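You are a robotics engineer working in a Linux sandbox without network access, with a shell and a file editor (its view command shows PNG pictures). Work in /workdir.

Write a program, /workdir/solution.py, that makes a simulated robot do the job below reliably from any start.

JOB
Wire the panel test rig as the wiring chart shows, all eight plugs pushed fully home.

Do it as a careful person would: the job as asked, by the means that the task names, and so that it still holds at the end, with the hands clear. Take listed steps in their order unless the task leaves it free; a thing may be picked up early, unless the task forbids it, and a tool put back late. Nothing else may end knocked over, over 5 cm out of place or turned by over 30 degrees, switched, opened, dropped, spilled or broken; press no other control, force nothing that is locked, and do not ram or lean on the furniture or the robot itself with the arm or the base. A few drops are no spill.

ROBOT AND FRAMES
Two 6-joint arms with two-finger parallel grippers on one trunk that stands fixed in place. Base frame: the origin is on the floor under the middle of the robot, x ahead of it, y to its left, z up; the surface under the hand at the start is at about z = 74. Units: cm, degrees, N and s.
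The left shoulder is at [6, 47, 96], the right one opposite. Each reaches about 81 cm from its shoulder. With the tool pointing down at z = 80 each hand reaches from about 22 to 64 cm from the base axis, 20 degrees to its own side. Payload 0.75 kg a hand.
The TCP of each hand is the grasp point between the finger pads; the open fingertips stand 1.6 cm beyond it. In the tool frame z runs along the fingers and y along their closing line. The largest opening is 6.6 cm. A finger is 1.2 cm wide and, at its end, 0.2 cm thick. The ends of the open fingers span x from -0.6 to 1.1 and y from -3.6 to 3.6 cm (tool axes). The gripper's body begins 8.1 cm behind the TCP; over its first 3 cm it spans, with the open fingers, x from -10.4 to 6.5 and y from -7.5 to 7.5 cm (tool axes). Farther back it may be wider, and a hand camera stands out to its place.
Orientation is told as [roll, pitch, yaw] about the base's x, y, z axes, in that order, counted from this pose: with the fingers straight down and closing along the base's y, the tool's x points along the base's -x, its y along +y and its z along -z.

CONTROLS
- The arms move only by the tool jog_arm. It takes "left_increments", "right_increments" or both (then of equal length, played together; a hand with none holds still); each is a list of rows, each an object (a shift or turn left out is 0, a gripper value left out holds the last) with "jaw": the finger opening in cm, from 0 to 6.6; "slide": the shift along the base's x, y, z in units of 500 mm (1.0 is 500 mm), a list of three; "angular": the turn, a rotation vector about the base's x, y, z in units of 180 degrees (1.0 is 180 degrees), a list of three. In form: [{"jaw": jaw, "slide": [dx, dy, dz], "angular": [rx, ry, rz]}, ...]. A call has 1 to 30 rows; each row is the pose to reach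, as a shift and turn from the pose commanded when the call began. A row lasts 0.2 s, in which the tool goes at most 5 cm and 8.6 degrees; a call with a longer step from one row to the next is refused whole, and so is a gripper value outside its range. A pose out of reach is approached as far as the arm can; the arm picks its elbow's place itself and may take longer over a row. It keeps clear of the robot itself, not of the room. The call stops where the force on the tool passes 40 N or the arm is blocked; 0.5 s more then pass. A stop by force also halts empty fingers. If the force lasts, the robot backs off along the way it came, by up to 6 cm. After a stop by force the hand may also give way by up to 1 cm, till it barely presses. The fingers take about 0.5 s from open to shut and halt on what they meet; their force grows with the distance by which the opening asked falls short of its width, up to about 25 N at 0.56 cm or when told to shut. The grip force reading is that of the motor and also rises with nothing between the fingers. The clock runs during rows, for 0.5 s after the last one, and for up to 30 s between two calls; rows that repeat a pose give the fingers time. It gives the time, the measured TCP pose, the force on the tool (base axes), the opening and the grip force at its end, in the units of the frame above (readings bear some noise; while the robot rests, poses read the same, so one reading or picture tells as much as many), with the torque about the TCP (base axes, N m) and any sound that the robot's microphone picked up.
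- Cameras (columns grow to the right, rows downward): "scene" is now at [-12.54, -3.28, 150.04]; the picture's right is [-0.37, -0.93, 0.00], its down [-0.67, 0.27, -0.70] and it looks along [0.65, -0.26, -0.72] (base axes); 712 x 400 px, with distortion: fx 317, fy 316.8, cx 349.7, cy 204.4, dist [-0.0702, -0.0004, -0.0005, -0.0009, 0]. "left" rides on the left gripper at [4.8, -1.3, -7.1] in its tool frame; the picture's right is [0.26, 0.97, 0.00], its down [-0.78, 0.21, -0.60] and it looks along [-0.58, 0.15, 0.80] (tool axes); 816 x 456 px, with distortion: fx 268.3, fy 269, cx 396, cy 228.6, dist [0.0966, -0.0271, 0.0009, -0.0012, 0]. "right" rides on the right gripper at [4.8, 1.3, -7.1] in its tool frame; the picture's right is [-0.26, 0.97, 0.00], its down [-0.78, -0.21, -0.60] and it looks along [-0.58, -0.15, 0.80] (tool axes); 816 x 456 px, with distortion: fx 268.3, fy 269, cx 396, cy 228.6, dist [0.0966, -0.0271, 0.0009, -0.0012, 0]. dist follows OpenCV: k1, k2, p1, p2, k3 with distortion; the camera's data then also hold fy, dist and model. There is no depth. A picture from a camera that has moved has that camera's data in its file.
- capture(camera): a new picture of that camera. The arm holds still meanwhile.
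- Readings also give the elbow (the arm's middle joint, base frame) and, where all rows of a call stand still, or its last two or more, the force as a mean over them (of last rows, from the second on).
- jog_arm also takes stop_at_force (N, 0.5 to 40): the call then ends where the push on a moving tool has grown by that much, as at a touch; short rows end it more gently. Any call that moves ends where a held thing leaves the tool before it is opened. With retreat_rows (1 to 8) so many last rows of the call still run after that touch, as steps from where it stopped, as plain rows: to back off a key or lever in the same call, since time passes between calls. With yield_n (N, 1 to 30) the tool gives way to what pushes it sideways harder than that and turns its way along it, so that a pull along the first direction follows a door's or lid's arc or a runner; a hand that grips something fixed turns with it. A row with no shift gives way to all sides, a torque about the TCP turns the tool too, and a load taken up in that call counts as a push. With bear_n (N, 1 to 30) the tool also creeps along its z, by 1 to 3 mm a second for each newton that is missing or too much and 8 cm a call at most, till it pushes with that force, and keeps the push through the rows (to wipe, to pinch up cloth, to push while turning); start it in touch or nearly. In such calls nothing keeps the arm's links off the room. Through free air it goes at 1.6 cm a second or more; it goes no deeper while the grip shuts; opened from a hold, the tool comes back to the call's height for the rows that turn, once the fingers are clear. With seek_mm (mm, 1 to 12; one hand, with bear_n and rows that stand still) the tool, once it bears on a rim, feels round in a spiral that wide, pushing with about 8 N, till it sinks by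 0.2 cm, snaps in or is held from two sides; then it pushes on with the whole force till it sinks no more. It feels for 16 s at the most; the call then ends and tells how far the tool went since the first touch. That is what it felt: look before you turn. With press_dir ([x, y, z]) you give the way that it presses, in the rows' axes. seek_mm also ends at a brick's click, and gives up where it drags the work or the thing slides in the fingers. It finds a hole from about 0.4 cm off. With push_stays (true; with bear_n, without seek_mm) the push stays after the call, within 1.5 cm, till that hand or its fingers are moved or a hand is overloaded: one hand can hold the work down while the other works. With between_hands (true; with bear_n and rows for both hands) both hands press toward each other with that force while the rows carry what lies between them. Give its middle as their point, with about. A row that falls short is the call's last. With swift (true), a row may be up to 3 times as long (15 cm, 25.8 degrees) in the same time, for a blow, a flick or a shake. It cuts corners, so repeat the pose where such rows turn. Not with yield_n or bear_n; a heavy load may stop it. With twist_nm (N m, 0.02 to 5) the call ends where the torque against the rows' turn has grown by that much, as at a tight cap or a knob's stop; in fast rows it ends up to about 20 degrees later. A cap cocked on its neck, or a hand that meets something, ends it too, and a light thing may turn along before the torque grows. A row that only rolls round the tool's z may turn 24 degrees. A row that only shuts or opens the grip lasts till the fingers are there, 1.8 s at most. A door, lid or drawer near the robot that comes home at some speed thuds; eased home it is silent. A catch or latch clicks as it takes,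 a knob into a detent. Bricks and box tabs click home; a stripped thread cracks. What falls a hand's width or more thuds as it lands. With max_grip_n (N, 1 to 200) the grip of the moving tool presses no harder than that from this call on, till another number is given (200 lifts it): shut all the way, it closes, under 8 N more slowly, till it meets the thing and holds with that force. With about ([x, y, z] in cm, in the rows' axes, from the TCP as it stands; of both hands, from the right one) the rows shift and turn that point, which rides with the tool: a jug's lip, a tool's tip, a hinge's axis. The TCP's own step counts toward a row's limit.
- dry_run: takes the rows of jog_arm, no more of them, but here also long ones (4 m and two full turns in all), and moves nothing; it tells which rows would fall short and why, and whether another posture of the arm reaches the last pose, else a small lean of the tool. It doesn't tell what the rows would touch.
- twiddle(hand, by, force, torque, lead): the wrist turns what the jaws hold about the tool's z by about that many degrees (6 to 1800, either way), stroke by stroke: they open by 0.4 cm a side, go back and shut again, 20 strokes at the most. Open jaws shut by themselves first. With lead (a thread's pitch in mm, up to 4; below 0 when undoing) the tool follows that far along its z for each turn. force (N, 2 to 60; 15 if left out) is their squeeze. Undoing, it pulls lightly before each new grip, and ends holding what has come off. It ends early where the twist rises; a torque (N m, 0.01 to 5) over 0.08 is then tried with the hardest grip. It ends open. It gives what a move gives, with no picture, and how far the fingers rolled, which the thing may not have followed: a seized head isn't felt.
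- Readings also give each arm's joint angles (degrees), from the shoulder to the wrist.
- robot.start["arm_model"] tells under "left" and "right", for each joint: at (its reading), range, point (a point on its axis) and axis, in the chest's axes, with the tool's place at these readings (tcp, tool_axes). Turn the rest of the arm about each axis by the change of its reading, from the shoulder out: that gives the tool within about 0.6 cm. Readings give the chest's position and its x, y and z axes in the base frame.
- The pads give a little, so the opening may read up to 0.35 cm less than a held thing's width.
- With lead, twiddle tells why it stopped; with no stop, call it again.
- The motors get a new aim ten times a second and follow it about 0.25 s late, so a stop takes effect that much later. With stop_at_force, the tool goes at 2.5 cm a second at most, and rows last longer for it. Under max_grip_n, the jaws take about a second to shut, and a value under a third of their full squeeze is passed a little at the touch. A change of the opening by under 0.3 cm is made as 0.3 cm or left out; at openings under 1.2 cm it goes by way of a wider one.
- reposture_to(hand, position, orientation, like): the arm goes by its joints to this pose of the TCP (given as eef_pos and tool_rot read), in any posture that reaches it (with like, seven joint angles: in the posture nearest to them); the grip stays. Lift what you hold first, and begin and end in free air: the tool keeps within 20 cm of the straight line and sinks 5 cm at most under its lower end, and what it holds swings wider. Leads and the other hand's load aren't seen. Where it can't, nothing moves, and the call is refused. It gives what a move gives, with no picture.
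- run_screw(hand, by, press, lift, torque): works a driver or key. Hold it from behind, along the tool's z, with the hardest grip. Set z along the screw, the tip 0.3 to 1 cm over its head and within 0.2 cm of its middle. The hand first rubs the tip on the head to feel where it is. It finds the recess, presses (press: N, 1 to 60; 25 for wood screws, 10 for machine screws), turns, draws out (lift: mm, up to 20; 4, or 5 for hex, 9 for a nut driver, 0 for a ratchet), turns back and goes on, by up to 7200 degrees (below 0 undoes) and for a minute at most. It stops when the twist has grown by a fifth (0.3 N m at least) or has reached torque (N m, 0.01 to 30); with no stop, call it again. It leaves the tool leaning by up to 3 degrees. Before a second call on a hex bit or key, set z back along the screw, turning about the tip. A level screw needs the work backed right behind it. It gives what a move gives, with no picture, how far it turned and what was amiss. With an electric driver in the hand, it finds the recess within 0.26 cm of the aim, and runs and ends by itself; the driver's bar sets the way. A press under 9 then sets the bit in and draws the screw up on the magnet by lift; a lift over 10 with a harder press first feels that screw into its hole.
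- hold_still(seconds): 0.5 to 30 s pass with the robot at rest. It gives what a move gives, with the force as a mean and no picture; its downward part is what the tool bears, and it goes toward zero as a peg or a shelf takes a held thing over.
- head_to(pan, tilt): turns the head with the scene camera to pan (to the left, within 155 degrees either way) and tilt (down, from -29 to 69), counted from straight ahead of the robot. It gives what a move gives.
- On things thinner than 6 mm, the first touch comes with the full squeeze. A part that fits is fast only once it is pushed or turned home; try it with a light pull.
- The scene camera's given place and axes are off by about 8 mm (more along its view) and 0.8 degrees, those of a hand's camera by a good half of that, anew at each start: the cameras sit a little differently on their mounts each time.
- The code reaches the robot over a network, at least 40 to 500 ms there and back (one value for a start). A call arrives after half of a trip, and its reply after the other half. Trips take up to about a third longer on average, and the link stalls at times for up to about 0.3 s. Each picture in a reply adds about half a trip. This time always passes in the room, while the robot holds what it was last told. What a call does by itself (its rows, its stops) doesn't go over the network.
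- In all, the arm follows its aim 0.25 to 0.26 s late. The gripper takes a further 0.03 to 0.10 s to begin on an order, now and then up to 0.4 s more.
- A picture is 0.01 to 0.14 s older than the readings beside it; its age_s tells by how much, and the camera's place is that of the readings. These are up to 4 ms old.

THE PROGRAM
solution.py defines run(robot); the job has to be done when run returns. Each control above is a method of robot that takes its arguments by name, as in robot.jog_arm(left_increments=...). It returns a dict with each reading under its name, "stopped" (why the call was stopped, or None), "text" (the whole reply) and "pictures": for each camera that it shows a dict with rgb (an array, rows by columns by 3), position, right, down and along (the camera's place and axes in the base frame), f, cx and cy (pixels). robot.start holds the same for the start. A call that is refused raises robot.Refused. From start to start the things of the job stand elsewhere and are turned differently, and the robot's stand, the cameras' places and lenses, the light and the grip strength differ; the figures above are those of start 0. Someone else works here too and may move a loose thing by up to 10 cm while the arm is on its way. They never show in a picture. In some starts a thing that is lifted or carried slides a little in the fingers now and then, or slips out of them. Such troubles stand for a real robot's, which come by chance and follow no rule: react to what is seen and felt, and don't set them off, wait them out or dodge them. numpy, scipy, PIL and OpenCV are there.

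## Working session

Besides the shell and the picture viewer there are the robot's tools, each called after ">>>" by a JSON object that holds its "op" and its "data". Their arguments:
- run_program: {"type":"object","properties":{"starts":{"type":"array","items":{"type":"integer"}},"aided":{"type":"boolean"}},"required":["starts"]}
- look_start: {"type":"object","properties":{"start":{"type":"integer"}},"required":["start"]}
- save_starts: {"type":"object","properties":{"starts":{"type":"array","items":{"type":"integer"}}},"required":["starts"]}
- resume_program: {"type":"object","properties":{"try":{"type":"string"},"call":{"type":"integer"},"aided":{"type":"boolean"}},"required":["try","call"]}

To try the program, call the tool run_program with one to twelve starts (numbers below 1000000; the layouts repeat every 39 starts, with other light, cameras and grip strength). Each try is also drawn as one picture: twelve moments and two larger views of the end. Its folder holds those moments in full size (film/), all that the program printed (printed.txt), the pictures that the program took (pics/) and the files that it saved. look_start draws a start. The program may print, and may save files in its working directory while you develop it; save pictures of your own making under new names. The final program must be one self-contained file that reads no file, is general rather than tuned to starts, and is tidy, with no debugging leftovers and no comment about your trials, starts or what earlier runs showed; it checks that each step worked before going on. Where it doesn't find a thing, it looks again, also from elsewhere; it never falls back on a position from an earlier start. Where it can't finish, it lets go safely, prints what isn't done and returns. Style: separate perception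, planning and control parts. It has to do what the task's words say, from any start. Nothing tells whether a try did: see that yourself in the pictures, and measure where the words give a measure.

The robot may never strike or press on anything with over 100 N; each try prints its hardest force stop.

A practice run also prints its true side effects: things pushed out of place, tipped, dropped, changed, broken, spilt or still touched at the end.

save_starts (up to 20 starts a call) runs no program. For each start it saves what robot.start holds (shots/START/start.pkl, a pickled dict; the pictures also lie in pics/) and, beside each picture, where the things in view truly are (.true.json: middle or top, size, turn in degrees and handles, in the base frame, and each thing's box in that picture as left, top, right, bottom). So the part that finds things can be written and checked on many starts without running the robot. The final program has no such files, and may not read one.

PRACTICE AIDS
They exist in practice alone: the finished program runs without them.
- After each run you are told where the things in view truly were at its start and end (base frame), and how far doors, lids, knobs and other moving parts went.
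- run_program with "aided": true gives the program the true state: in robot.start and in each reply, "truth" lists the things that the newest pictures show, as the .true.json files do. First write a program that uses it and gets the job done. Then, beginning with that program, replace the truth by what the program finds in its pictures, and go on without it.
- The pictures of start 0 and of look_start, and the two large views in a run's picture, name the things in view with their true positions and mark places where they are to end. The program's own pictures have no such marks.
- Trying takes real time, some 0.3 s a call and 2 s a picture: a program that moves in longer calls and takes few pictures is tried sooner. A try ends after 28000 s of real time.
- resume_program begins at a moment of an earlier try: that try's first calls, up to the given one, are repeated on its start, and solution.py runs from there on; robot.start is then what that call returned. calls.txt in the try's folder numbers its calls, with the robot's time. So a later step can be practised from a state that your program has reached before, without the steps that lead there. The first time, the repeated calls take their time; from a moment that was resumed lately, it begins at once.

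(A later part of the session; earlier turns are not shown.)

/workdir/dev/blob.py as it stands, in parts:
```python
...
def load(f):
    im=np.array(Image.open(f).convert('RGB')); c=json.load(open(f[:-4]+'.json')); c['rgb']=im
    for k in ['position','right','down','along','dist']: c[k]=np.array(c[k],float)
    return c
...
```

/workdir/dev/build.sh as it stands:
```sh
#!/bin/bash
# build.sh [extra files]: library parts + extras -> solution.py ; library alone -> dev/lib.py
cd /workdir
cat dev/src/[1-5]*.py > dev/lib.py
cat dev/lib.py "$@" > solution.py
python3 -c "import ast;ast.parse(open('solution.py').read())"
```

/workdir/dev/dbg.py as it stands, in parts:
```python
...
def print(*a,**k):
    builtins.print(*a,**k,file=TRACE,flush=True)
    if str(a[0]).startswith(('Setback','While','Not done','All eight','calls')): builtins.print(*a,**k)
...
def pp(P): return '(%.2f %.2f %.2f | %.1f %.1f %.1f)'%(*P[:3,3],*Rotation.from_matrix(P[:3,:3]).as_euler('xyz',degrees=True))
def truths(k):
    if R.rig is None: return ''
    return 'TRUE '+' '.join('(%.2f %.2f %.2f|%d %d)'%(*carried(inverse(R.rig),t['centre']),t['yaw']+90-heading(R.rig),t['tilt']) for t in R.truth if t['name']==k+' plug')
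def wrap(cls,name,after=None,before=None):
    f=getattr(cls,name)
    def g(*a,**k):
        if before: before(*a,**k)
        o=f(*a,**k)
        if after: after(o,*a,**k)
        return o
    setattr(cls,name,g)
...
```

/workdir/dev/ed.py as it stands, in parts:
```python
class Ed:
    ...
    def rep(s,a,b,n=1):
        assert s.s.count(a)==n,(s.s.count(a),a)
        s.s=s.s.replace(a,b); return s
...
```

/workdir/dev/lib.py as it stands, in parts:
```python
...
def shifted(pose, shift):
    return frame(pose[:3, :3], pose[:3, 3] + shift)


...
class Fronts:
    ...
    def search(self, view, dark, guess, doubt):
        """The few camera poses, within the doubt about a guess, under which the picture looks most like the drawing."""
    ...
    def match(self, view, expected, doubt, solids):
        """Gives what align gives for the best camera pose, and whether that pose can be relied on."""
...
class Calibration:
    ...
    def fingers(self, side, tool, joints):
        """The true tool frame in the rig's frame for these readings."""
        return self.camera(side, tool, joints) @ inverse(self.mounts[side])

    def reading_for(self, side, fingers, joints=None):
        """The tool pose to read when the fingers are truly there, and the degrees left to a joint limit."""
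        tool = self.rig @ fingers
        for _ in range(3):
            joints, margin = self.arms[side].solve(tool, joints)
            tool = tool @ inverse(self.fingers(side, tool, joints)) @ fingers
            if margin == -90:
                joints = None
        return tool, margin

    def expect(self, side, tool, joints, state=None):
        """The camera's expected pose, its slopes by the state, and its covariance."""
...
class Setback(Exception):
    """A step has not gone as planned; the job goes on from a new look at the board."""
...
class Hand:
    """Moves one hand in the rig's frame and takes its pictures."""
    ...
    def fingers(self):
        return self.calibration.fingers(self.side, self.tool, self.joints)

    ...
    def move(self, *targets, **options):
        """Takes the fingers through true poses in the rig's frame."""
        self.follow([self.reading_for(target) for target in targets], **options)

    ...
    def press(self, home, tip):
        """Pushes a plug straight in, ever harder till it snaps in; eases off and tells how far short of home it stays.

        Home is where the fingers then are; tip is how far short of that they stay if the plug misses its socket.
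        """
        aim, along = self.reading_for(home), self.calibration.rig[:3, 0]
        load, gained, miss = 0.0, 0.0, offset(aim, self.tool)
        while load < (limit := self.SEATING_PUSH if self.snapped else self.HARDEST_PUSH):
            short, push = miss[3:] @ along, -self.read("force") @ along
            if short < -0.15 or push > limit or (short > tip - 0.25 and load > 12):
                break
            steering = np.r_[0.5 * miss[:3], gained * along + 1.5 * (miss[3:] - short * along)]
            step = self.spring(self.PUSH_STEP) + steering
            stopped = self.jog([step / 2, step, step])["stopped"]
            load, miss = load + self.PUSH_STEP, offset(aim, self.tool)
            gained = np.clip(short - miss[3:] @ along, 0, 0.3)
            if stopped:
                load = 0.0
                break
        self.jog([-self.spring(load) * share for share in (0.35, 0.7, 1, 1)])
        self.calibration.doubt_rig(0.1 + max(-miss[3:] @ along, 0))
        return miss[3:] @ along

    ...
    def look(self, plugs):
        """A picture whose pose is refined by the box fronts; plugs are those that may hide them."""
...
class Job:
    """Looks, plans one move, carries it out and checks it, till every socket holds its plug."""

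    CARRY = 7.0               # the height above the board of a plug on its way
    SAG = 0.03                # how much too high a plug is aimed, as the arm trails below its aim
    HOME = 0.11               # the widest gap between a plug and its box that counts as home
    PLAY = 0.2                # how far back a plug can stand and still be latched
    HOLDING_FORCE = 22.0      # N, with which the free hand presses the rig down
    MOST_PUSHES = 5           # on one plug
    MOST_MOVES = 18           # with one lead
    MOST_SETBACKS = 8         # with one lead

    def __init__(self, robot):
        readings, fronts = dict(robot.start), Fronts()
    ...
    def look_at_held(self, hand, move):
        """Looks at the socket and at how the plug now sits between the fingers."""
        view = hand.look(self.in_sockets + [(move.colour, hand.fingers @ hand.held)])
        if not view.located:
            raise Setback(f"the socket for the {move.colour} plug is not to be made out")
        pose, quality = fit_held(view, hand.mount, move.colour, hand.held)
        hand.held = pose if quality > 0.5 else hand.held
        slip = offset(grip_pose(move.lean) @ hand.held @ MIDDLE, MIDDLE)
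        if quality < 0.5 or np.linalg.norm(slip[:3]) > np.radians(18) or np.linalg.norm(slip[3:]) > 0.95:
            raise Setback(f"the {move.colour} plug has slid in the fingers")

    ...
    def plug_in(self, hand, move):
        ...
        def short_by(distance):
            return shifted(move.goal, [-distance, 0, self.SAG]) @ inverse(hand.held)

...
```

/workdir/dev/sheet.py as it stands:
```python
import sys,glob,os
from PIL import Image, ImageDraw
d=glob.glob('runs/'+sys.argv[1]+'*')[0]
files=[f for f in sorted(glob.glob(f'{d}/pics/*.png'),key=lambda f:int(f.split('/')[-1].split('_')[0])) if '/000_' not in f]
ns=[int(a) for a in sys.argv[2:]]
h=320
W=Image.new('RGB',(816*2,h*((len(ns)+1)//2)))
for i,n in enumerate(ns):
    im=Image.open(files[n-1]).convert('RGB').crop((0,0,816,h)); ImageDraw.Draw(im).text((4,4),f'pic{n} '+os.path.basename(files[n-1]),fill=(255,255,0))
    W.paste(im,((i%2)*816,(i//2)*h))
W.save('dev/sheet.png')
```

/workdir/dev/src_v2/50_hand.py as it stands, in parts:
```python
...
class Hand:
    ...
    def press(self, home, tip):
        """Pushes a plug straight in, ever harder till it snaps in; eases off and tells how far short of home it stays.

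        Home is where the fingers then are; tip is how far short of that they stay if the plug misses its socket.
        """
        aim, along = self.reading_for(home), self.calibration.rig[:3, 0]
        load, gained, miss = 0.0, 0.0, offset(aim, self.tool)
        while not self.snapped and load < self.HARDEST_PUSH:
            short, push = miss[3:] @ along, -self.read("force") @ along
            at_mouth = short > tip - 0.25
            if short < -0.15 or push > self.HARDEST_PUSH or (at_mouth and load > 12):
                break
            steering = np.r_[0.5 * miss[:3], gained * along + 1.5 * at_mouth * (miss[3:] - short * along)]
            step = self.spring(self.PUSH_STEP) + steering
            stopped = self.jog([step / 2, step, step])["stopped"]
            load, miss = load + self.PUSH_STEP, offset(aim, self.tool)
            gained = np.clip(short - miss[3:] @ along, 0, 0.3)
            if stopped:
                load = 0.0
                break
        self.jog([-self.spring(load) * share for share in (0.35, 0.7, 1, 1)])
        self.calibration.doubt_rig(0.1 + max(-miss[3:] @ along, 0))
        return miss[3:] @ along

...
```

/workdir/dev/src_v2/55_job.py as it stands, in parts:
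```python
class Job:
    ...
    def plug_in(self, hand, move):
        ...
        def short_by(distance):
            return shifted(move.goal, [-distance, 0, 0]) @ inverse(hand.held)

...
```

```bash
cd /workdir && grep -h -A12 "MOVE red right lean 30.*27.50" runs/03[34]*/trace.txt | grep -E "MOVE|like" | cut -c1-140 | head -30; python3 dev/sheet.py 034_start153 42 46
```

```text
MOVE red right lean 30 (-6.50 13.41 0.65 | -0.0 0.1 -7.4) -> (0.00 27.50 3.20 | 30.0 0.0 0.0) end 0
   #177 pic41 r like 0.977 ink 6.3 [ 0.02  0.01 -0.05  0.    0.    0.01] 
   #184 pic42 r like 0.000 ink 0.0 [0. 0. 0. 0. 0. 0.] NOT LOCATED
   #196 pic43 r like 0.974 ink 11.6 [-0.03  0.03 -0.06  0.01  0.04  0.02] 
   #199 pic44 r like 0.978 ink 11.6 [ 0.01  0.02  0.07 -0.01 -0.01 -0.03] 
   #202 pic45 r like 0.978 ink 9.8 [ 0.06  0.19 -0.04  0.04  0.02  0.04] 
   #205 pic46 r like 0.970 ink 12.2 [ 0.01 -0.15  0.11  0.   -0.03 -0.  ] 
MOVE red right lean 30 (-6.71 13.28 0.65 | -0.0 0.1 -10.3) -> (0.00 27.50 3.20 | 30.0 0.0 0.0) end 0
   #215 pic51 r like 0.972 ink 6.8 [ 0.03  0.02  0.07 -0.    0.   -0.06] 
   #222 pic52 r like 0.000 ink 0.0 [0. 0. 0. 0. 0. 0.] NOT LOCATED
   #234 pic53 r like 0.974 ink 11.6 [ 0.14 -0.06  0.05  0.04 -0.03  0.04] 
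   #237 pic54 r like 0.974 ink 12.1 [ 0.05  0.07 -0.04 -0.04  0.   -0.03] 
   #240 pic55 r like 0.978 ink 10.0 [-0.01  0.2  -0.    0.01  0.02  0.01] 
   #243 pic56 r like 0.971 ink 12.8 [ 0.02 -0.08 -0.    0.01 -0.01  0.  ] 
MOVE red right lean 30 (-6.96 13.03 0.65 | -0.0 0.1 -12.2) -> (0.00 27.50 3.20 | 30.0 0.0 0.0) end 0
   #253 pic61 r like 0.968 ink 7.6 [-0.01  0.03 -0.04  0.01 -0.03 -0.04] 
   #260 pic62 r like 0.000 ink 0.0 [0. 0. 0. 0. 0. 0.] NOT LOCATED
   #272 pic63 r like 0.975 ink 11.8 [-0.02  0.06  0.01  0.01 -0.    0.05] 
   #275 pic64 r like 0.976 ink 11.7 [ 0.01 -0.04  0.02 -0.02 -0.01  0.02] 
   #278 pic65 r like 0.980 ink 9.9 [ 0.02  0.16 -0.04  0.02  0.03 -0.02] 
   #281 pic66 r like 0.971 ink 12.5 [ 0.03 -0.07 -0.01  0.01 -0.01  0.01] 
MOVE red right lean 30 (-7.22 12.85 0.65 | -0.0 0.1 -13.4) -> (0.00 27.50 3.20 | 30.0 0.0 0.0) end 0
   #291 pic71 r like 0.965 ink 7.9 [ 0.08  0.04 -0.08  0.01 -0.01 -0.04] 
   #298 pic72 r like 0.000 ink 0.0 [0. 0. 0. 0. 0. 0.] NOT LOCATED
   #310 pic73 r like 0.973 ink 11.9 [ 0.01  0.02  0.05  0.02 -0.01  0.03] 
   #313 pic74 r like 0.975 ink 12.0 [ 0.02  0.03 -0.06 -0.03  0.   -0.01] 
   #316 pic75 r like 0.979 ink 9.9 [0.04 0.13 0.03 0.01 0.02 0.04] 
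   #319 pic76 r like 0.971 ink 12.2 [ 0.17 -0.17 -0.06  0.04  0.01  0.  ] 
MOVE red right lean 30 (-6.43 13.38 0.65 | -0.0 0.0 -9.0) -> (0.00 27.50 3.20 | 30.0 0.0 0.0) end 0
   #177 pic41 r like 0.971 ink 8.1 [ 0.   -0.02  0.03 -0.03 -0.02  0.01] 
```

View /workdir/dev/sheet.png

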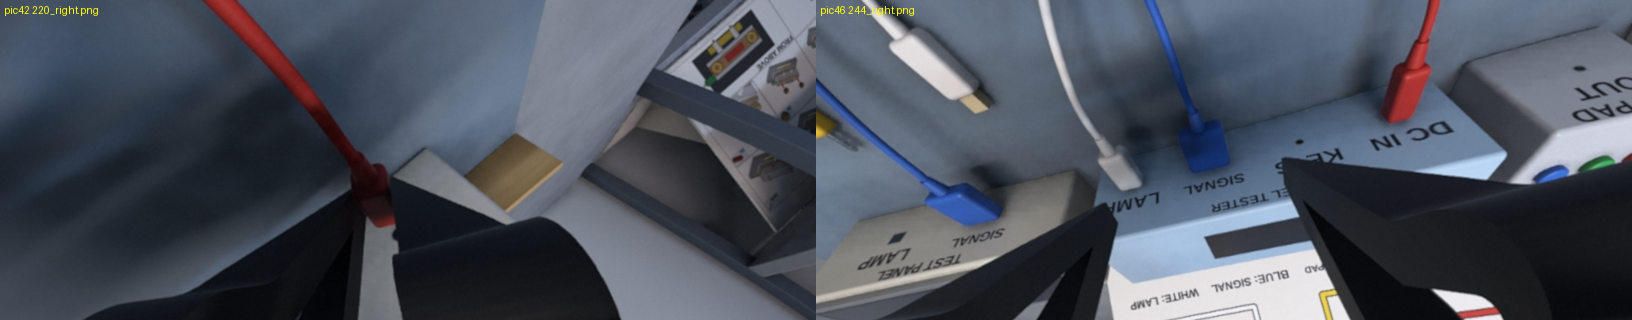

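```bash
cd /workdir && cat > dev/t45.py <<'E'
import glob,re,os,numpy as np,collections
T=collections.defaultdict(list)
for d in sorted(glob.glob('runs/02[1-9]_*')+glob.glob('runs/0[3-9]*')):
    f=d+'/trace.txt' if os.path.exists(d+'/trace.txt') else d+'/printed.txt'
    if not os.path.exists(f): continue
    ink=None
    for l in open(f):
        g=re.match(r'MOVE (\w+) (\w+) lean (\d+) .* -> \((\S+) (\S+) \S+ \| (\S+) ',l)
        if g: key=(g[1],float(g[5]),g[2],g[3],round(abs(float(g[6]))))
        g=re.search(r'like (\S+) ink (\S+)',l)
        if g: last=(float(g[1]),float(g[2]))
        if 'heldfit' in l: ink=last
        if ' press ' in l and '#' in l and ink:
            t=re.findall(r'(-?\d+\.\d+)/(-?\d+)(\*?)',l); pk=max(int(a[1]) for a in t)
            T[key].append((ink[1],ink[0],max(float(a[0]) for a in t)<-.5,pk>26 or '*' not in l)); ink=None
for k in sorted(T):
    A=np.array(T[k],float); print(k,len(A),'ink min %.1f med %.1f like min %.2f miss %d hard %d'%(A[:,0].min(),np.median(A[:,0]),A[:,1].min(),A[:,2].sum(),A[:,3].sum()-A[:,2].sum()))
E
python3 dev/t45.py; python3 dev/t43.py 034_start159 | head -90
```

```text
('blue', -18.0, 'right', '20', 0) 55 ink min 2.9 med 3.1 like min 0.79 miss 0 hard 11
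('blue', -1.8, 'right', '20', 0) 63 ink min 2.0 med 4.0 like min 0.97 miss 5 hard 5
('blue', -1.8, 'right', '30', 0) 2 ink min 4.0 med 5.2 like min 0.98 miss 0 hard 0
('red', 9.0, 'left', '20', 0) 6 ink min 2.4 med 3.8 like min 0.98 miss 0 hard 1
('red', 9.0, 'right', '20', 0) 39 ink min 0.7 med 1.6 like min 0.94 miss 0 hard 2
('red', 9.0, 'right', '20', 15) 6 ink min 2.1 med 3.0 like min 0.99 miss 0 hard 1
('red', 9.0, 'right', '20', 30) 4 ink min 6.5 med 6.7 like min 0.99 miss 0 hard 0
('red', 27.5, 'left', '20', 0) 37 ink min 1.4 med 2.8 like min 0.99 miss 0 hard 5
('red', 27.5, 'left', '20', 15) 5 ink min 3.1 med 3.7 like min 0.99 miss 0 hard 0
('red', 27.5, 'left', '30', 0) 1 ink min 2.4 med 2.4 like min 0.99 miss 0 hard 0
('red', 27.5, 'right', '20', 30) 3 ink min 1.2 med 1.3 like min 0.99 miss 0 hard 0
('red', 27.5, 'right', '30', 30) 8 ink min 0.3 med 1.2 like min 0.99 miss 0 hard 0
('white', -25.0, 'right', '20', 0) 60 ink min 0.7 med 2.1 like min 0.91 miss 6 hard 4
('white', -7.2, 'right', '20', 0) 62 ink min 0.6 med 3.8 like min 0.88 miss 2 hard 1
('yellow', 3.8, 'left', '20', 15) 2 ink min 2.1 med 2.1 like min 0.99 miss 0 hard 0
('yellow', 3.8, 'right', '20', 0) 55 ink min 0.8 med 3.4 like min 0.71 miss 1 hard 13
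('yellow', 3.8, 'right', '20', 15) 5 ink min 3.4 med 4.1 like min 0.99 miss 0 hard 2
('yellow', 3.8, 'right', '20', 30) 1 ink min 4.8 med 4.8 like min 0.99 miss 0 hard 0
('yellow', 17.5, 'left', '20', 0) 17 ink min 1.3 med 2.2 like min 0.99 miss 0 hard 2
('yellow', 17.5, 'right', '20', 0) 5 ink min 1.9 med 5.5 like min 0.97 miss 0 hard 0
('yellow', 17.5, 'right', '20', 15) 18 ink min 1.0 med 3.3 like min 0.99 miss 0 hard 1
('yellow', 17.5, 'right', '20', 30) 13 ink min 2.8 med 3.5 like min 0.99 miss 0 hard 0
('yellow', 17.5, 'right', '30', 0) 1 ink min 1.8 med 1.8 like min 0.99 miss 0 hard 0
034_start159 ('blue', -18.0, 'right') HARD
    x -0.79 dy -0.07 dz 0.02 pitch 0.1 [-8.5 -2.4 -1.2] [-0.05 -0.02  0.06]
    x -0.73 dy -0.03 dz 0.04 pitch 0.2 [-10.3  -1.9  -2.5] [0.03 0.19 0.  ]
    x -0.65 dy 0.01 dz -0.00 pitch 0.1 [-15.1  -2.8  -3.2] [ 0.01  0.09 -0.01]
    x -0.47 dy -0.04 dz -0.00 pitch 0.1 [-17.2  -2.2  -2.9] [-0.17  0.41  0.03]
    x -0.39 dy 0.03 dz -0.00 pitch 0.1 [-23.1  -3.2  -3.9] [-0.07  0.18  0.07]
    x -0.10 dy 0.05 dz 0.12 pitch -0.2 [-21.3  -2.   -5.4] [-0.19  0.43  0.01]
    x 0.07* dy 0.04 dz 0.14 pitch 0.0 [-31.8  -2.8  -2.3] [-0.05  0.08  0.11]
    x 0.06 dy 0.03 dz 0.14 pitch 0.0 [-9.  -2.3  6.6] [-0.1  -0.01 -0.08]
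034_start159 ('blue', -1.8, 'right') HARD
    x -0.89 dy 0.18 dz -0.15 pitch 0.2 [-4.5  2.   2.3] [-0.14  0.26  0.04]
    x -0.90 dy 0.17 dz -0.16 pitch 0.3 [-5.6  3.2  0.5] [-0.19  0.12 -0.07]
    x -0.90 dy 0.16 dz -0.15 pitch 0.4 [-5.4  4.8 -4.9] [-0.05  0.16  0.23]
    x -0.90 dy 0.15 dz -0.14 pitch 0.2 [-3.6  8.3 -6.5] [-0.24  0.37  0.12]
    x -0.68 dy -0.06 dz 0.04 pitch -0.3 [ -0.8  11.  -11.4] [-0.17  0.53  0.08]
    x -0.91 dy -1.08 dz 0.05 pitch 0.0 [ 3.5  4.2 -3.4] [ 0.   -0.05  0.02]
034_start159 ('blue', -1.8, 'right') HARD
    x -0.95 dy 0.19 dz -0.22 pitch 0.7 [-3.5  2.6 -1.8] [-0.01  0.1  -0.02]
    x -0.96 dy 0.20 dz -0.23 pitch 0.5 [-0.3  5.8 -3.1] [-0.09  0.33 -0.05]
    x -0.96 dy 0.19 dz -0.22 pitch 0.4 [ 1.5  7.7 -5.8] [-0.06  0.42 -0.03]
    x -0.99 dy 0.01 dz 0.12 pitch 0.2 [-0.4  8.6 -6.2] [ 0.    0.37 -0.06]
    x -0.97 dy 0.01 dz 0.14 pitch 0.1 [-10.5   5.1  -7.5] [-0.03  0.2   0.06]
    x -0.97 dy -0.16 dz 0.30 pitch -0.3 [ 6.6  7.6 -3.2] [ 0.06  0.14 -0.03]
034_start159 ('yellow', 3.8, 'right') HARD
    x -1.10 dy 0.03 dz 0.03 pitch -0.3 [-3.6 -0.1  0.2] [-0.07  0.23 -0.01]
    x -1.04 dy 0.04 dz -0.02 pitch -0.3 [-6.6 -1.3 -0.9] [0.01 0.21 0.  ]
    x -1.02 dy 0.04 dz -0.00 pitch -0.2 [-13.6  -3.4  -1.8] [-0.08  0.13  0.14]
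    x -0.95 dy 0.02 dz 0.05 pitch 0.1 [-13.3  -2.   -3.5] [-0.15  0.42  0.08]
    x -0.64 dy 0.01 dz 0.14 pitch -0.2 [-17.1  -3.4  -2.7] [0.01 0.35 0.08]
    x -0.50 dy 0.03 dz 0.15 pitch 0.2 [-29.2  -9.1   3.7] [-0.01  0.09  0.1 ]
    x -0.41 dy 0.07 dz 0.14 pitch 0.2 [-31.2  -7.9   5.8] [-0.28  0.4  -0.18]
    x -0.39 dy 0.08 dz 0.03 pitch 0.1 [-5.9 -0.7  9. ] [-0.15  0.06 -0.23]
034_start159 ('yellow', 3.8, 'right') HARD
    x -1.13 dy 0.01 dz 0.02 pitch 0.1 [-7.9 -3.3  0. ] [0.03 0.14 0.02]
    x -1.05 dy 0.00 dz 0.05 pitch -0.0 [-5.2 -0.7 -0.5] [-0.12  0.27  0.02]
    x -1.02 dy 0.01 dz 0.05 pitch -0.1 [-9.5 -1.5 -1.6] [-0.11  0.24  0.06]
    x -0.83 dy 0.02 dz 0.06 pitch -0.1 [-12.4  -3.   -3.3] [ 0.05  0.14 -0.01]
    x -0.62 dy 0.02 dz 0.08 pitch -0.1 [-19.1  -5.9  -2.2] [-0.05  0.1   0.04]
    x -0.53 dy 0.01 dz 0.09 pitch 0.2 [-25.1  -7.2  -1.8] [-0.04  0.12  0.02]
    x -0.42 dy -0.01 dz 0.06 pitch 0.3 [-30.1  -8.6  -0.1] [-0.17  0.2   0.02]
    x -0.32 dy 0.03 dz 0.05 pitch 0.2 [-34.1  -8.1   2. ] [-0.09  0.25 -0.02]
    x -0.31 dy 0.02 dz -0.01 pitch -0.1 [-4.5 -1.6  9.6] [-0.1   0.09 -0.12]
034_start159 ('yellow', 3.8, 'right') HARD
    x -1.11 dy -0.01 dz 0.05 pitch 0.2 [-3.3 -0.8 -0.6] [-0.05  0.14  0.05]
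    x -1.10 dy 0.00 dz 0.06 pitch 0.2 [-8.4 -0.4 -1.7] [-0.04  0.32  0.04]
    x -1.04 dy 0.01 dz 0.06 pitch -0.0 [-7.4  1.5 -3.1] [-0.12  0.35 -0.08]
    x -0.89 dy 0.01 dz 0.06 pitch -0.1 [-14.   -3.7  -2. ] [-0.16  0.41  0.06]
    x -0.63 dy 0.01 dz 0.12 pitch -0.2 [-19.4  -4.2  -1.4] [0.08 0.2  0.08]
    x -0.55 dy 0.03 dz 0.11 pitch 0.1 [-26.9  -7.7   0.8] [-0.01  0.08  0.03]
    x -0.51 dy 0.02 dz 0.11 pitch 0.1 [-29.7  -8.7   2.5] [-0.29  0.34 -0.06]
    x -0.46 dy 0.03 dz 0.10 pitch 0.1 [-30.6  -6.5   2.9] [-0.34  0.53 -0.09]
    x -0.36 dy 0.06 dz 0.09 pitch -0.0 [-34.7  -7.    4.9] [-0.37  0.61 -0.18]
    x -0.32 dy 0.04 dz -0.12 pitch -0.4 [-8.7 -2.6 10.2] [ 0.02 -0.14 -0.09]
034_start159 ('yellow', 3.8, 'right') HARD
    x -1.08 dy 0.01 dz 0.10 pitch -0.1 [-9.1 -5.6  0.9] [-0.04  0.07  0.06]
    x -0.92 dy 0.05 dz 0.09 pitch -0.0 [-12.8  -5.5   1. ] [-0.05  0.1  -0.05]
    x -0.65 dy -0.00 dz 0.08 pitch -0.3 [-12.6  -3.7  -1.5] [-0.08  0.24  0.05]
    x -0.56 dy 0.03 dz 0.08 pitch -0.0 [-19.1  -6.7  -0.1] [-0.07  0.19  0.07]
    x -0.46 dy 0.04 dz 0.07 pitch 0.3 [-24.8  -8.1   1.1] [0.03 0.12 0.01]
    x -0.42 dy 0.05 dz 0.07 pitch 0.3 [-28.1  -7.7   0.2] [-0.08  0.14  0.03]
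    x -0.37 dy 0.03 dz 0.05 pitch 0.2 [-22.1  -2.1   0.1] [-0.38  0.52 -0.12]
    x -0.33 dy 0.04 dz 0.04 pitch 0.2 [-27.7  -4.1   0.2] [-0.39  0.63 -0.12]
    x 0.04* dy 0.02 dz 0.04 pitch -0.5 [-31.   -5.4  -3. ] [-0.14  0.4   0.06]
    x 0.07 dy -0.01 dz -0.05 pitch -0.7 [0.1 2.5 7. ] [-0.04 -0.01 -0.12]
034_start159 ('yellow', 17.5, 'right') HARD
    x -1.03 dy 0.04 dz 0.01 pitch 0.2 [-7.  -4.2  0.1] [-0.06  0.16 -0.01]
    x -0.93 dy 0.04 dz 0.01 pitch -0.1 [-8.3 -2.5  0.8] [-0.18  0.23  0.02]
    x -0.90 dy 0.04 dz 0.02 pitch -0.1 [-14.9  -6.   -2.8] [0.07 0.18 0.18]
    x -0.71 dy 0.03 dz 0.05 pitch -0.4 [-12.8  -4.3  -3.2] [-0.12  0.29  0.13]
    x -0.51 dy 0.05 dz 0.05 pitch 0.0 [-22.3  -8.4  -3.2] [0.03 0.19 0.13]
    x -0.35 dy 0.08 dz 0.05 pitch 0.1 [-27.5 -12.2  -1.9] [-0.07  0.16  0.01]
    x 0.04* dy 0.08 dz 0.06 pitch 0.1 [-28.3  -9.5  -2.9] [-0.05  0.16  0.12]
    x 0.06 dy 0.04 dz 0.03 pitch -0.3 [2.9 3.2 5.2] [-0.01 -0.03  0.  ]
```

```bash
cd /workdir/dev && python3 - <<'E'
from ed import Ed
with Ed('src/50_hand.py') as e:
    e.rep('''            if short < -0.15 or push > limit or (short > tip - 0.25 and load > 12):
                break
            steering = np.r_[0.5 * miss[:3], gained * along + 1.5 * (miss[3:] - short * along)]
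''','''            at_mouth = short > tip - 0.25
            if short < -0.15 or push > limit or (at_mouth and load > 12):
                break
            steering = np.r_[0.5 * miss[:3], gained * along + 1.5 * at_mouth * (miss[3:] - short * along)]
''')
with Ed('src/55_job.py') as e:
    e.rep("[-distance, 0, self.SAG]","[-distance, 0, 0]")
    e.rep('''    SAG = 0.03                # how much too high a plug is aimed, as the arm trails below its aim
''','')
    e.rep('''        """Looks at the socket and at how the plug now sits between the fingers."""
        view = hand.look(self.in_sockets + [(move.colour, hand.fingers @ hand.held)])
        if not view.located:
            raise Setback(f"the socket for the {move.colour} plug is not to be made out")
''','''        """Looks at the socket, from higher up if the fingers hide it, and at how the plug sits between them."""
        for retreat in ((-1, 0, 3), (-1, 0, 3), None):
            view = hand.look(self.in_sockets + [(move.colour, hand.fingers @ hand.held)])
            if view.located:
                break
            if retreat is None:
                raise Setback(f"the socket for the {move.colour} plug is not to be made out")
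            hand.move(shifted(hand.fingers, retreat), pace=1.5)
''')
    e.rep('''        for retreat in ((-1, 0, 3), (-1, 0, 3), None):
            view = hand.look(self.in_sockets + [(move.colour, hand.fingers @ hand.held)])
            if view.located:
                break
            if retreat is None:
                raise Setback(f"the socket for the {move.colour} plug is not to be made out")
            hand.move(shifted(hand.fingers, retreat), pace=1.5)
''','''        for _ in range(3):
            view = hand.look(self.in_sockets + [(move.colour, hand.fingers @ hand.held)])
            if view.located:
                break
            hand.move(shifted(hand.fingers, [-1, 0, 2.5]), pace=1.5)
        else:
            raise Setback(f"the socket for the {move.colour} plug is not to be made out")
''')
E
cd /workdir && dev/build.sh dev/dbg.py && awk 'length>120{print FILENAME": "FNR}' dev/lib.py; grep -n "Setback" runs/034_start153/trace.txt | head -2; grep -B12 -A22 "held thing left" runs/034_start153/trace.txt | cut -c1-200 | sed -n 1,40p
```

```text
101:Setback: the socket for the red plug is not to be made out.
122:Setback: the socket for the red plug is not to be made out.
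   held change [-0.06 -1.12 -0.01  0.    0.   -0.  ] plug (-2.53 17.54 3.14 | 15.3 -1.3 -0.8) TRUE (-3.76 17.59 3.10|0 92) (-1.18 3.87 3.20|0 90)
   creep (-1.84 17.53 3.19)   creep (-1.44 17.51 3.23)   creep (-1.26 17.51 3.27)   before press (-1.26 17.51 3.27 | 15.0 0.3 -0.1) F 10
   #468 press True -1.08/4 -0.85/10 -0.60/18 -0.42/26 -0.02/17* -0.03/1 (-0.03 17.52 3.26 | 15.1 -0.2 0.2) 1.09
   #472 pic108 r like 0.988 ink 4.9 [-0.02  0.09 -0.04 -0.02  0.    0.02] 
   inspect yellow (-0.01 17.49 3.20 | 11.4 0.1 -0.7) q1.00 TRUE (-1.26 17.58 3.20|0 91) (-1.18 3.87 3.20|0 90)
   #474 pic109 l like 0.946 ink 0.3 [0. 0. 0. 0. 0. 0.] NOT LOCATED
   #475 pic110 r like 0.840 ink 6.9 [ 0.    0.05 -0.06 -0.01 -0.   -0.01] 
#475 t=933 pic110 survey w(-6.2,-13.7,0,q0.7)
MOVE white right lean 20 (-6.21 -13.68 0.60 | -0.0 0.1 0.3) -> (0.00 -25.00 3.20 | 0.0 0.0 0.0) end 1
   #477 pic111 r like 0.984 ink 3.7 [-0.03  0.01  0.01  0.01  0.03 -0.01] 
   hover (-6.43 -13.50 0.59 | -0.3 0.2 3.1) q1.00 TRUE (-1.40 -7.14 3.20|0 90) (-7.68 -13.56 0.60|4 90)
   #481 took gap 1.48 held [ 0.    0.74  0.   -0.36  0.   -0.17]
   #482 ['stopped in row 6 (right hand): the held thing left the tool; the commanded pose is now the measured one']
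Setback: stopped in row 6 (right hand): the held thing left the tool; the commanded pose is now the measured one.
   #489 pic112 r like 0.970 ink 8.4 [ 0.    0.04 -0.04  0.03 -0.01  0.03] 
   inspect red (-0.01 8.99 3.20 | -3.1 -0.1 -0.8) q1.00 TRUE (-1.51 27.58 3.20|0 90) (-1.36 9.07 3.20|0 91)
   #492 pic113 r like 0.975 ink 11.5 [ 0.05 -0.03  0.06 -0.02 -0.02  0.  ] 
   inspect white (-0.03 -7.20 3.21 | 3.0 -0.4 0.2) q0.99 TRUE (-1.40 -7.14 3.20|0 90) (-8.33 -14.89 0.60|-6 90)
   #495 pic114 r like 0.980 ink 9.6 [-0.08  0.13 -0.01  0.02  0.02  0.01] 
   inspect blue (0.00 -18.01 3.20 | -0.0 0.0 -0.2) q1.00 TRUE (-1.38 -1.74 3.20|0 90) (-1.22 -17.94 3.20|0 91)
   #498 pic115 r like 0.970 ink 12.6 [ 0.11 -0.05  0.06  0.01  0.01 -0.  ] 
   inspect blue (0.02 -1.81 3.19 | -0.0 0.1 -0.1) q1.00 TRUE (-1.38 -1.74 3.20|0 90) (-1.22 -17.94 3.20|0 91)
   #501 pic116 l like 0.989 ink 6.9 [ 0.1  -0.11  0.1   0.02  0.03 -0.06] 
   inspect red (0.01 27.50 3.19 | -12.5 0.2 0.3) q1.00 TRUE (-1.51 27.58 3.20|0 90) (-1.36 9.07 3.20|0 91)
   #504 pic117 r like 0.966 ink 13.7 [-0.05  0.03 -0.02 -0.01 -0.02 -0.01] 
   inspect yellow (0.02 3.79 3.20 | -4.5 0.0 -0.2) q1.00 TRUE (-1.26 17.58 3.20|0 91) (-1.18 3.87 3.20|0 90)
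   #507 pic118 r like 0.991 ink 5.3 [ 0.05 -0.02  0.07  0.02  0.01  0.01] 
   inspect yellow (-0.02 17.49 3.20 | 11.5 0.0 -0.5) q1.00 TRUE (-1.26 17.58 3.20|0 91) (-1.18 3.87 3.20|0 90)
   #509 pic119 l like 0.961 ink 0.4 [-0.08  0.09 -0.09 -0.03 -0.03 -0.  ] 
   #510 pic120 r like 0.867 ink 6.2 [-0.06  0.03 -0.09  0.   -0.02 -0.01] 
#510 t=1013 pic120 survey y(-14.2,16.1,63,q0.5) w(-7.1,-15.1,-8,q0.7)
MOVE white right lean 20 (-7.05 -15.13 0.60 | -0.0 0.1 -8.2) -> (0.00 -25.00 3.20 | 0.0 0.0 0.0) end 1
   #512 pic121 r like 0.979 ink 6.7 [ 0.03  0.02  0.1  -0.03 -0.01 -0.01] 
   hover (-7.07 -15.04 0.60 | -0.3 0.1 -6.7) q1.00 TRUE (-1.40 -7.14 3.20|0 90) (-8.33 -14.89 0.60|-6 90)
   #516 took gap 1.48 held [ 0.    0.15  0.   -0.2   0.   -0.07]
   #519 pic122 r like 0.992 ink 0.9 [-0.02 -0.06  0.05  0.03  0.   -0.02] 
```

```bash
cd /workdir && cat > dev/stage2.py <<'E'


# staged: let plugs fall at random moments of a carry
DROP={'left':6,'armed':False,'rng':np.random.default_rng()}
_carry=Job.carry
def _c(j,hand,colour,goal):
    DROP['armed']=DROP['left']>0 and DROP['rng'].random()<0.4; DROP['colour']=colour
    try: _carry(j,hand,colour,goal)
    finally: DROP['armed']=False
Job.carry=_c
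_jog=Hand.jog
def _j(h,steps,jaw=None,**k):
    if not DROP['armed']: return _jog(h,steps,jaw,**k)
    DROP['armed']=False; DROP['left']-=1
    n=int(DROP['rng'].integers(3,len(steps)))
    rows=[{"angular": (s[:3]/np.pi).tolist(),"slide": (s[3:]/50).tolist()} for s in steps[:n+2]]
    rows[n-1]['jaw']=h.gap+0.6
    h.readings.update(h.robot.jog_arm(**{f"{h.side}_increments": rows}))
    print('DROP',DROP['colour'],pp(h.fingers@h.held))
    raise Setback('staged drop')
Hand.jog=_j
wrap(Job,'survey',lambda S,j,c: c and len(c)==1 and [print('   odd',t['name'],truths(t['name'].split()[0])) for t in R.truth if 'plug' in t['name'] and (t['centre'][2]<75.45 or 75.95<t['centre'][2]<77.9 or abs(t['tilt']-90)>20)])
E
dev/build.sh dev/dbg.py dev/stage2.py; python3 - <<'E'
import pickle
L=pickle.load(open('/workdir/runs/034_start153/log.pkl','rb'))
print([t for t in L[-5][2].get('truth') or L[0][2]['truth'] if 'plug' in t['name']][:2])
E
```

```text
[{'name': 'blue plug', 'centre': [55.4, -24.5, 78.2], 'size': [2.6, 1.2, 4.7], 'yaw': -92.0, 'tilt': 90, 'foot_top_z': [77.6, 78.8]}, {'name': 'blue plug', 'centre': [55.0, -40.7, 78.2], 'size': [2.6, 1.2, 4.7], 'yaw': -92.0, 'tilt': 91, 'foot_top_z': [77.5, 78.8]}]
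```

>>> {"op": "run_program", "data": {"starts": [153,160,161,162,163,164], "aided": true}}

```text
start 153: the program ran to its end; ended at 1128 s after 571 calls; force stops 0; side effects: none; picture: runs/035_start153/film.png
truly, at the start (base frame, cm): blue signal lead middle [39.6, 4.8, 75.3]; blue plug middle [49.9, 9.0, 75.6], turned -92.0 degrees; blue plug middle [49.6, 0.0, 75.6], turned -92.0 degrees; red power lead middle [39.0, -13.3, 75.3]; red plug middle [49.4, -9.0, 75.6], turned -92.0 degrees; red plug middle [49.1, -18.0, 75.6], turned -92.0 degrees; white lamp lead middle [38.5, -31.2, 75.3]; white plug middle [48.8, -27.0, 75.6], turned -92.0 degrees; white plug middle [48.6, -36.0, 75.6], turned -92.0 degrees; yellow keypad lead middle [38.0, -49.2, 75.3]; yellow plug middle [48.5, -45.0, 75.6], turned -92.0 degrees; yellow plug middle [48.3, -54.0, 75.6], turned -92.0 degrees; panel test rig middle [47.9, -22.5, 78.3], turned -92.0 degrees
truly, at the end (base frame, cm): blue signal lead middle [45.5, -32.9, 76.5]; blue plug middle [55.4, -24.6, 78.2], turned -91.0 degrees; blue plug middle [54.9, -40.7, 78.2], turned -91.0 degrees; red power lead middle [46.5, -4.5, 76.4]; red plug middle [56.3, 4.8, 78.2], turned -92.0 degrees; red plug middle [55.8, -13.7, 78.2], turned -92.0 degrees; white lamp lead middle [45.4, -38.2, 76.6]; white plug middle [55.3, -29.9, 78.1], turned -92.0 degrees; white plug middle [54.8, -47.7, 78.2], turned -92.0 degrees; yellow keypad lead middle [45.9, -11.8, 76.6]; yellow plug middle [56.3, -5.2, 78.2], turned -92.0 degrees; yellow plug middle [55.9, -18.9, 78.2], turned -92.0 degrees; panel test rig middle [48.0, -22.5, 78.3], turned -92.0 degrees
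Setback: staged drop.
Setback: staged drop.
Setback: staged drop.
Setback: staged drop.
Setback: staged drop.
Setback: staged drop.
Setback: the socket for the red plug is not to be made out.
All eight plugs are home.
calls 571 MB 182 pics 131 cpu 62 time 1127.9

start 160: the program ran to its end; ended at 788 s after 443 calls; force stops 0; side effects: none; picture: runs/035_start160/film.png
truly, at the start (base frame, cm): blue signal lead middle [28.5, 20.5, 75.3]; blue plug middle [38.8, 24.7, 75.6], turned -92.0 degrees; blue plug middle [38.6, 15.7, 75.6], turned -92.0 degrees; red power lead middle [28.1, 2.5, 75.3]; red plug middle [38.4, 6.7, 75.6], turned -92.0 degrees; red plug middle [38.1, -2.3, 75.6], turned -91.0 degrees; white lamp lead middle [27.6, -15.5, 75.3]; white plug middle [37.9, -11.3, 75.6], turned -92.0 degrees; white plug middle [37.6, -20.3, 75.6], turned -92.0 degrees; yellow keypad lead middle [27.1, -33.5, 75.3]; yellow plug middle [37.6, -29.3, 75.6], turned -92.0 degrees; yellow plug middle [37.4, -38.3, 75.6], turned -91.0 degrees; panel test rig middle [36.9, -6.8, 78.3], turned -92.0 degrees; wiring chart middle [67.4, -5.4, 87.3], turned -88.0 degrees
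truly, at the end (base frame, cm): blue signal lead middle [34.5, -17.0, 76.5]; blue plug middle [44.5, -8.8, 78.2], turned -91.0 degrees; blue plug middle [44.1, -25.0, 78.2], turned -91.0 degrees; red power lead middle [35.5, 11.4, 76.4]; red plug middle [45.3, 20.5, 78.2], turned -91.0 degrees; red plug middle [44.8, 2.0, 78.2], turned -92.0 degrees; white lamp lead middle [34.5, -22.6, 76.7]; white plug middle [44.4, -14.2, 78.2], turned -91.0 degrees; white plug middle [43.9, -32.0, 78.2], turned -91.0 degrees; yellow keypad lead middle [34.9, 4.1, 76.5]; yellow plug middle [45.3, 10.5, 78.2], turned -91.0 degrees; yellow plug middle [44.9, -3.2, 78.2], turned -92.0 degrees; panel test rig middle [37.0, -6.8, 78.3], turned -92.0 degrees
Setback: staged drop.
Setback: staged drop.
Setback: staged drop.
Setback: staged drop.
Setback: staged drop.
Setback: staged drop.
All eight plugs are home.
calls 443 MB 178 pics 96 cpu 53 time 788.4

start 161: the program ran to its end; ended at 1052 s after 558 calls; force stops 0; side effects: none; picture: runs/035_start161/film.png
truly, at the start (base frame, cm): blue signal lead middle [30.3, 16.0, 75.3]; blue plug middle [40.5, 20.4, 75.6], turned -90.0 degrees; blue plug middle [40.5, 11.4, 75.6], turned -90.0 degrees; red power lead middle [30.3, -2.1, 75.3]; red plug middle [40.5, 2.4, 75.6], turned -90.0 degrees; red plug middle [40.5, -6.6, 75.6], turned -90.0 degrees; white lamp lead middle [30.2, -20.0, 75.3]; white plug middle [40.4, -15.6, 75.6], turned -90.0 degrees; white plug middle [40.4, -24.6, 75.6], turned -90.0 degrees; yellow keypad lead middle [30.2, -38.0, 75.3]; yellow plug middle [40.6, -33.6, 75.6], turned -90.0 degrees; yellow plug middle [40.6, -42.6, 75.6], turned -90.0 degrees; panel test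 rig middle [39.4, -11.1, 78.3], turned -90.0 degrees; wiring chart middle [69.1, -5.6, 87.3], turned -95.0 degrees
truly, at the end (base frame, cm): blue signal lead middle [37.3, -21.4, 76.5]; blue plug middle [47.1, -13.0, 78.2], turned -90.0 degrees; blue plug middle [47.1, -29.1, 78.2], turned -91.0 degrees; red power lead middle [37.7, 7.2, 76.4]; red plug middle [47.2, 16.3, 78.2], turned -90.0 degrees; red plug middle [47.2, -2.1, 78.2], turned -90.0 degrees; white lamp lead middle [37.4, -27.0, 76.8]; white plug middle [47.1, -18.4, 78.2], turned -90.0 degrees; white plug middle [47.0, -36.2, 78.3], turned -90.0 degrees; yellow keypad lead middle [37.2, -0.5, 76.7]; yellow plug middle [47.4, 6.3, 78.2], turned -90.0 degrees; yellow plug middle [47.4, -7.4, 78.2], turned -90.0 degrees; panel test rig middle [39.6, -11.1, 78.3], turned -90.0 degrees
Setback: staged drop.
Setback: staged drop.
Setback: staged drop.
Setback: staged drop.
Setback: staged drop.
Setback: staged drop.
All eight plugs are home.
calls 558 MB 178 pics 112 cpu 54 time 1052.4

start 162: the program ran to its end; ended at 880 s after 469 calls; force stops 1, the hardest at 40 N; side effects: none; picture: runs/035_start162/film.png
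truly, at the start (base frame, cm): blue signal lead middle [38.3, 5.2, 75.3]; blue plug middle [48.5, 9.5, 75.6], turned -91.0 degrees; blue plug middle [48.4, 0.5, 75.6], turned -91.0 degrees; red power lead middle [38.0, -12.9, 75.3]; red plug middle [48.3, -8.5, 75.6], turned -91.0 degrees; red plug middle [48.2, -17.5, 75.6], turned -91.0 degrees; white lamp lead middle [37.8, -30.8, 75.3]; white plug middle [48.0, -26.5, 75.6], turned -91.0 degrees; white plug middle [47.9, -35.5, 75.6], turned -91.0 degrees; yellow keypad lead middle [37.5, -48.8, 75.3]; yellow plug middle [48.0, -44.5, 75.6], turned -91.0 degrees; yellow plug middle [47.9, -53.5, 75.6], turned -91.0 degrees; panel test rig middle [47.0, -22.0, 78.3], turned -91.0 degrees
truly, at the end (base frame, cm): blue signal lead middle [39.6, -16.7, 75.4]; blue plug middle [48.6, -20.6, 75.6], turned -144.0 degrees; blue plug middle [43.3, -28.6, 75.6], turned -141.0 degrees; red power lead middle [46.2, -5.4, 77.7]; red plug middle [54.7, -13.1, 78.2], turned 51.0 degrees; red plug middle [55.0, 5.4, 78.2], turned -94.0 degrees; white lamp lead middle [41.5, -31.1, 75.8]; white plug middle [54.5, -29.3, 78.2], turned -91.0 degrees; white plug middle [48.0, -35.6, 75.6], turned -87.0 degrees; yellow keypad lead middle [33.5, -41.7, 75.2]; yellow plug middle [38.8, -33.0, 75.6], turned -63.0 degrees; yellow plug middle [45.7, -39.3, 75.6], turned -55.0 degrees; panel test rig middle [47.0, -22.0, 78.3], turned -91.0 degrees; wiring chart middle [77.6, -27.1, 87.3], turned -83.0 degrees
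Setback: staged drop.
Setback: staged drop.
Setback: staged drop.
Setback: the fingers do not hold the blue plug.
Setback: the fingers do not hold the blue plug.
Setback: the fingers do not hold the blue plug.
Setback: the fingers do not hold the blue plug.
Setback: the fingers do not hold the blue plug.
Setback: staged drop.
Setback: staged drop.
Setback: staged drop.
Setback: a pose is out of the right hand's reach.
While clearing the right hand: a pose is out of the right hand's reach.
Setback: a pose is out of the right hand's reach.
While clearing the right hand: a pose is out of the right hand's reach.
Setback: a pose is out of the right hand's reach.
While clearing the right hand: a pose is out of the right hand's reach.
Setback: a pose is out of the right hand's reach.
While clearing the right hand: a pose is out of the right hand's reach.
Setback: a pose is out of the right hand's reach.
While clearing the right hand: a pose is out of the right hand's reach.
Setback: a pose is out of the right hand's reach.
While clearing the right hand: a pose is out of the right hand's reach.
Setback: a pose is out of the right hand's reach.
While clearing the right hand: a pose is out of the right hand's reach.
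Setback: a pose is out of the right hand's reach.
While clearing the right hand: a pose is out of the right hand's reach.
Setback: a pose is out of the right hand's reach.
While clearing the right hand: a pose is out of the right hand's reach.
Setback: a pose is out of the right hand's reach.
While clearing the right hand: a pose is out of the right hand's reach.
Setback: a pose is out of the right hand's reach.
While clearing the right hand: a pose is out of the right hand's reach.
Setback: a pose is out of the right hand's reach.
While clearing the right hand: a pose is out of the right hand's reach.
Setback: a pose is out of the right hand's reach.
While clearing the right hand: a pose is out of the right hand's reach.
Not done: yellow plug in keypad OUT, yellow plug in tester KEYS, blue plug in tester SIGNAL, blue plug in panel SIGNAL, white plug in panel LAMP.
calls 469 MB 185 pics 108 cpu 57 time 880.0

start 163: the program ran to its end; ended at 730 s after 448 calls; force stops 0; side effects: none; picture: runs/035_start163/film.png
truly, at the start (base frame, cm): blue signal lead middle [24.9, 11.0, 75.3]; blue plug middle [35.1, 15.4, 75.6], turned -91.0 degrees; blue plug middle [35.0, 6.4, 75.6], turned -91.0 degrees; red power lead middle [24.7, -7.0, 75.3]; red plug middle [34.9, -2.6, 75.6], turned -91.0 degrees; red plug middle [34.8, -11.6, 75.6], turned -91.0 degrees; white lamp lead middle [24.5, -25.0, 75.3]; white plug middle [34.7, -20.6, 75.6], turned -91.0 degrees; white plug middle [34.6, -29.6, 75.6], turned -91.0 degrees; yellow keypad lead middle [24.2, -43.0, 75.3]; yellow plug middle [34.7, -38.6, 75.6], turned -91.0 degrees; yellow plug middle [34.6, -47.6, 75.6], turned -91.0 degrees; panel test rig middle [33.7, -16.1, 78.3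], turned -91.0 degrees; wiring chart middle [62.7, -22.2, 87.3], turned -92.0 degrees
truly, at the end (base frame, cm): blue signal lead middle [31.4, -26.5, 76.5]; blue plug middle [41.3, -18.0, 78.2], turned -90.0 degrees; blue plug middle [41.1, -34.2, 78.2], turned -91.0 degrees; red power lead middle [32.0, 2.1, 76.4]; red plug middle [41.6, 11.3, 78.2], turned -90.0 degrees; red plug middle [41.4, -7.2, 78.2], turned -91.0 degrees; white lamp lead middle [31.5, -31.9, 76.6]; white plug middle [41.2, -23.4, 78.2], turned -91.0 degrees; white plug middle [41.0, -41.2, 78.2], turned -91.0 degrees; yellow keypad lead middle [31.5, -5.2, 76.6]; yellow plug middle [41.8, 1.3, 78.2], turned -91.0 degrees; yellow plug middle [41.6, -12.4, 78.2], turned -91.0 degrees; panel test rig middle [33.7, -16.1, 78.3], turned -91.0 degrees; wiring chart middle [62.7, -22.2, 87.3], turned -92.0 degrees
Setback: staged drop.
Setback: staged drop.
Setback: staged drop.
Setback: staged drop.
Setback: staged drop.
Setback: staged drop.
All eight plugs are home.
calls 448 MB 183 pics 98 cpu 56 time 729.8

start 164: the program ran to its end; ended at 880 s after 524 calls; force stops 2, the hardest at 47 N; side effects: none; picture: runs/035_start164/film.png
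truly, at the start (base frame, cm): blue signal lead middle [37.8, 4.9, 75.3]; blue plug middle [48.0, 9.5, 75.6], turned -89.0 degrees; blue plug middle [48.1, 0.5, 75.6], turned -89.0 degrees; red power lead middle [38.1, -13.2, 75.3]; red plug middle [48.4, -17.5, 75.6], turned -89.0 degrees; white lamp lead middle [38.4, -31.1, 75.3]; white plug middle [48.5, -26.5, 75.6], turned -89.0 degrees; white plug middle [48.6, -35.5, 75.6], turned -89.0 degrees; yellow keypad lead middle [38.7, -49.1, 75.3]; yellow plug middle [49.0, -44.5, 75.6], turned -89.0 degrees; yellow plug middle [49.2, -53.5, 75.6], turned -89.0 degrees; panel test rig middle [47.4, -22.0, 78.3], turned -89.0 degrees
truly, at the end (base frame, cm): blue signal lead middle [45.5, -32.7, 76.5]; blue plug middle [55.0, -23.7, 78.2], turned -89.0 degrees; blue plug middle [55.3, -39.9, 78.2], turned -89.0 degrees; red power lead middle [45.1, -3.2, 76.6]; red plug middle [54.6, 5.6, 78.2], turned -89.0 degrees; red plug middle [54.8, -12.8, 78.2], turned -90.0 degrees; white lamp lead middle [45.6, -37.7, 76.6]; white plug middle [55.1, -29.1, 78.2], turned -89.0 degrees; white plug middle [55.4, -46.9, 78.2], turned -89.0 degrees; yellow keypad lead middle [44.9, -11.4, 76.6]; yellow plug middle [55.2, -18.1, 78.2], turned -89.0 degrees; panel test rig middle [47.4, -22.0, 78.3], turned -89.0 degrees
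Setback: staged drop.
Setback: staged drop.
Setback: staged drop.
Setback: staged drop.
Setback: staged drop.
Setback: staged drop.
Setback: stopped in row 3 (right hand): the force on the tool passed its limit at 40 N (the readings are from after the stop); the commanded pose is now the measured one.
Setback: stopped in row 4 (right hand): the force on the tool passed its limit at 47 N (the readings are from after the stop); the commanded pose is now the measured one.
All eight plugs are home.
calls 524 MB 184 pics 118 cpu 59 time 880.0
```

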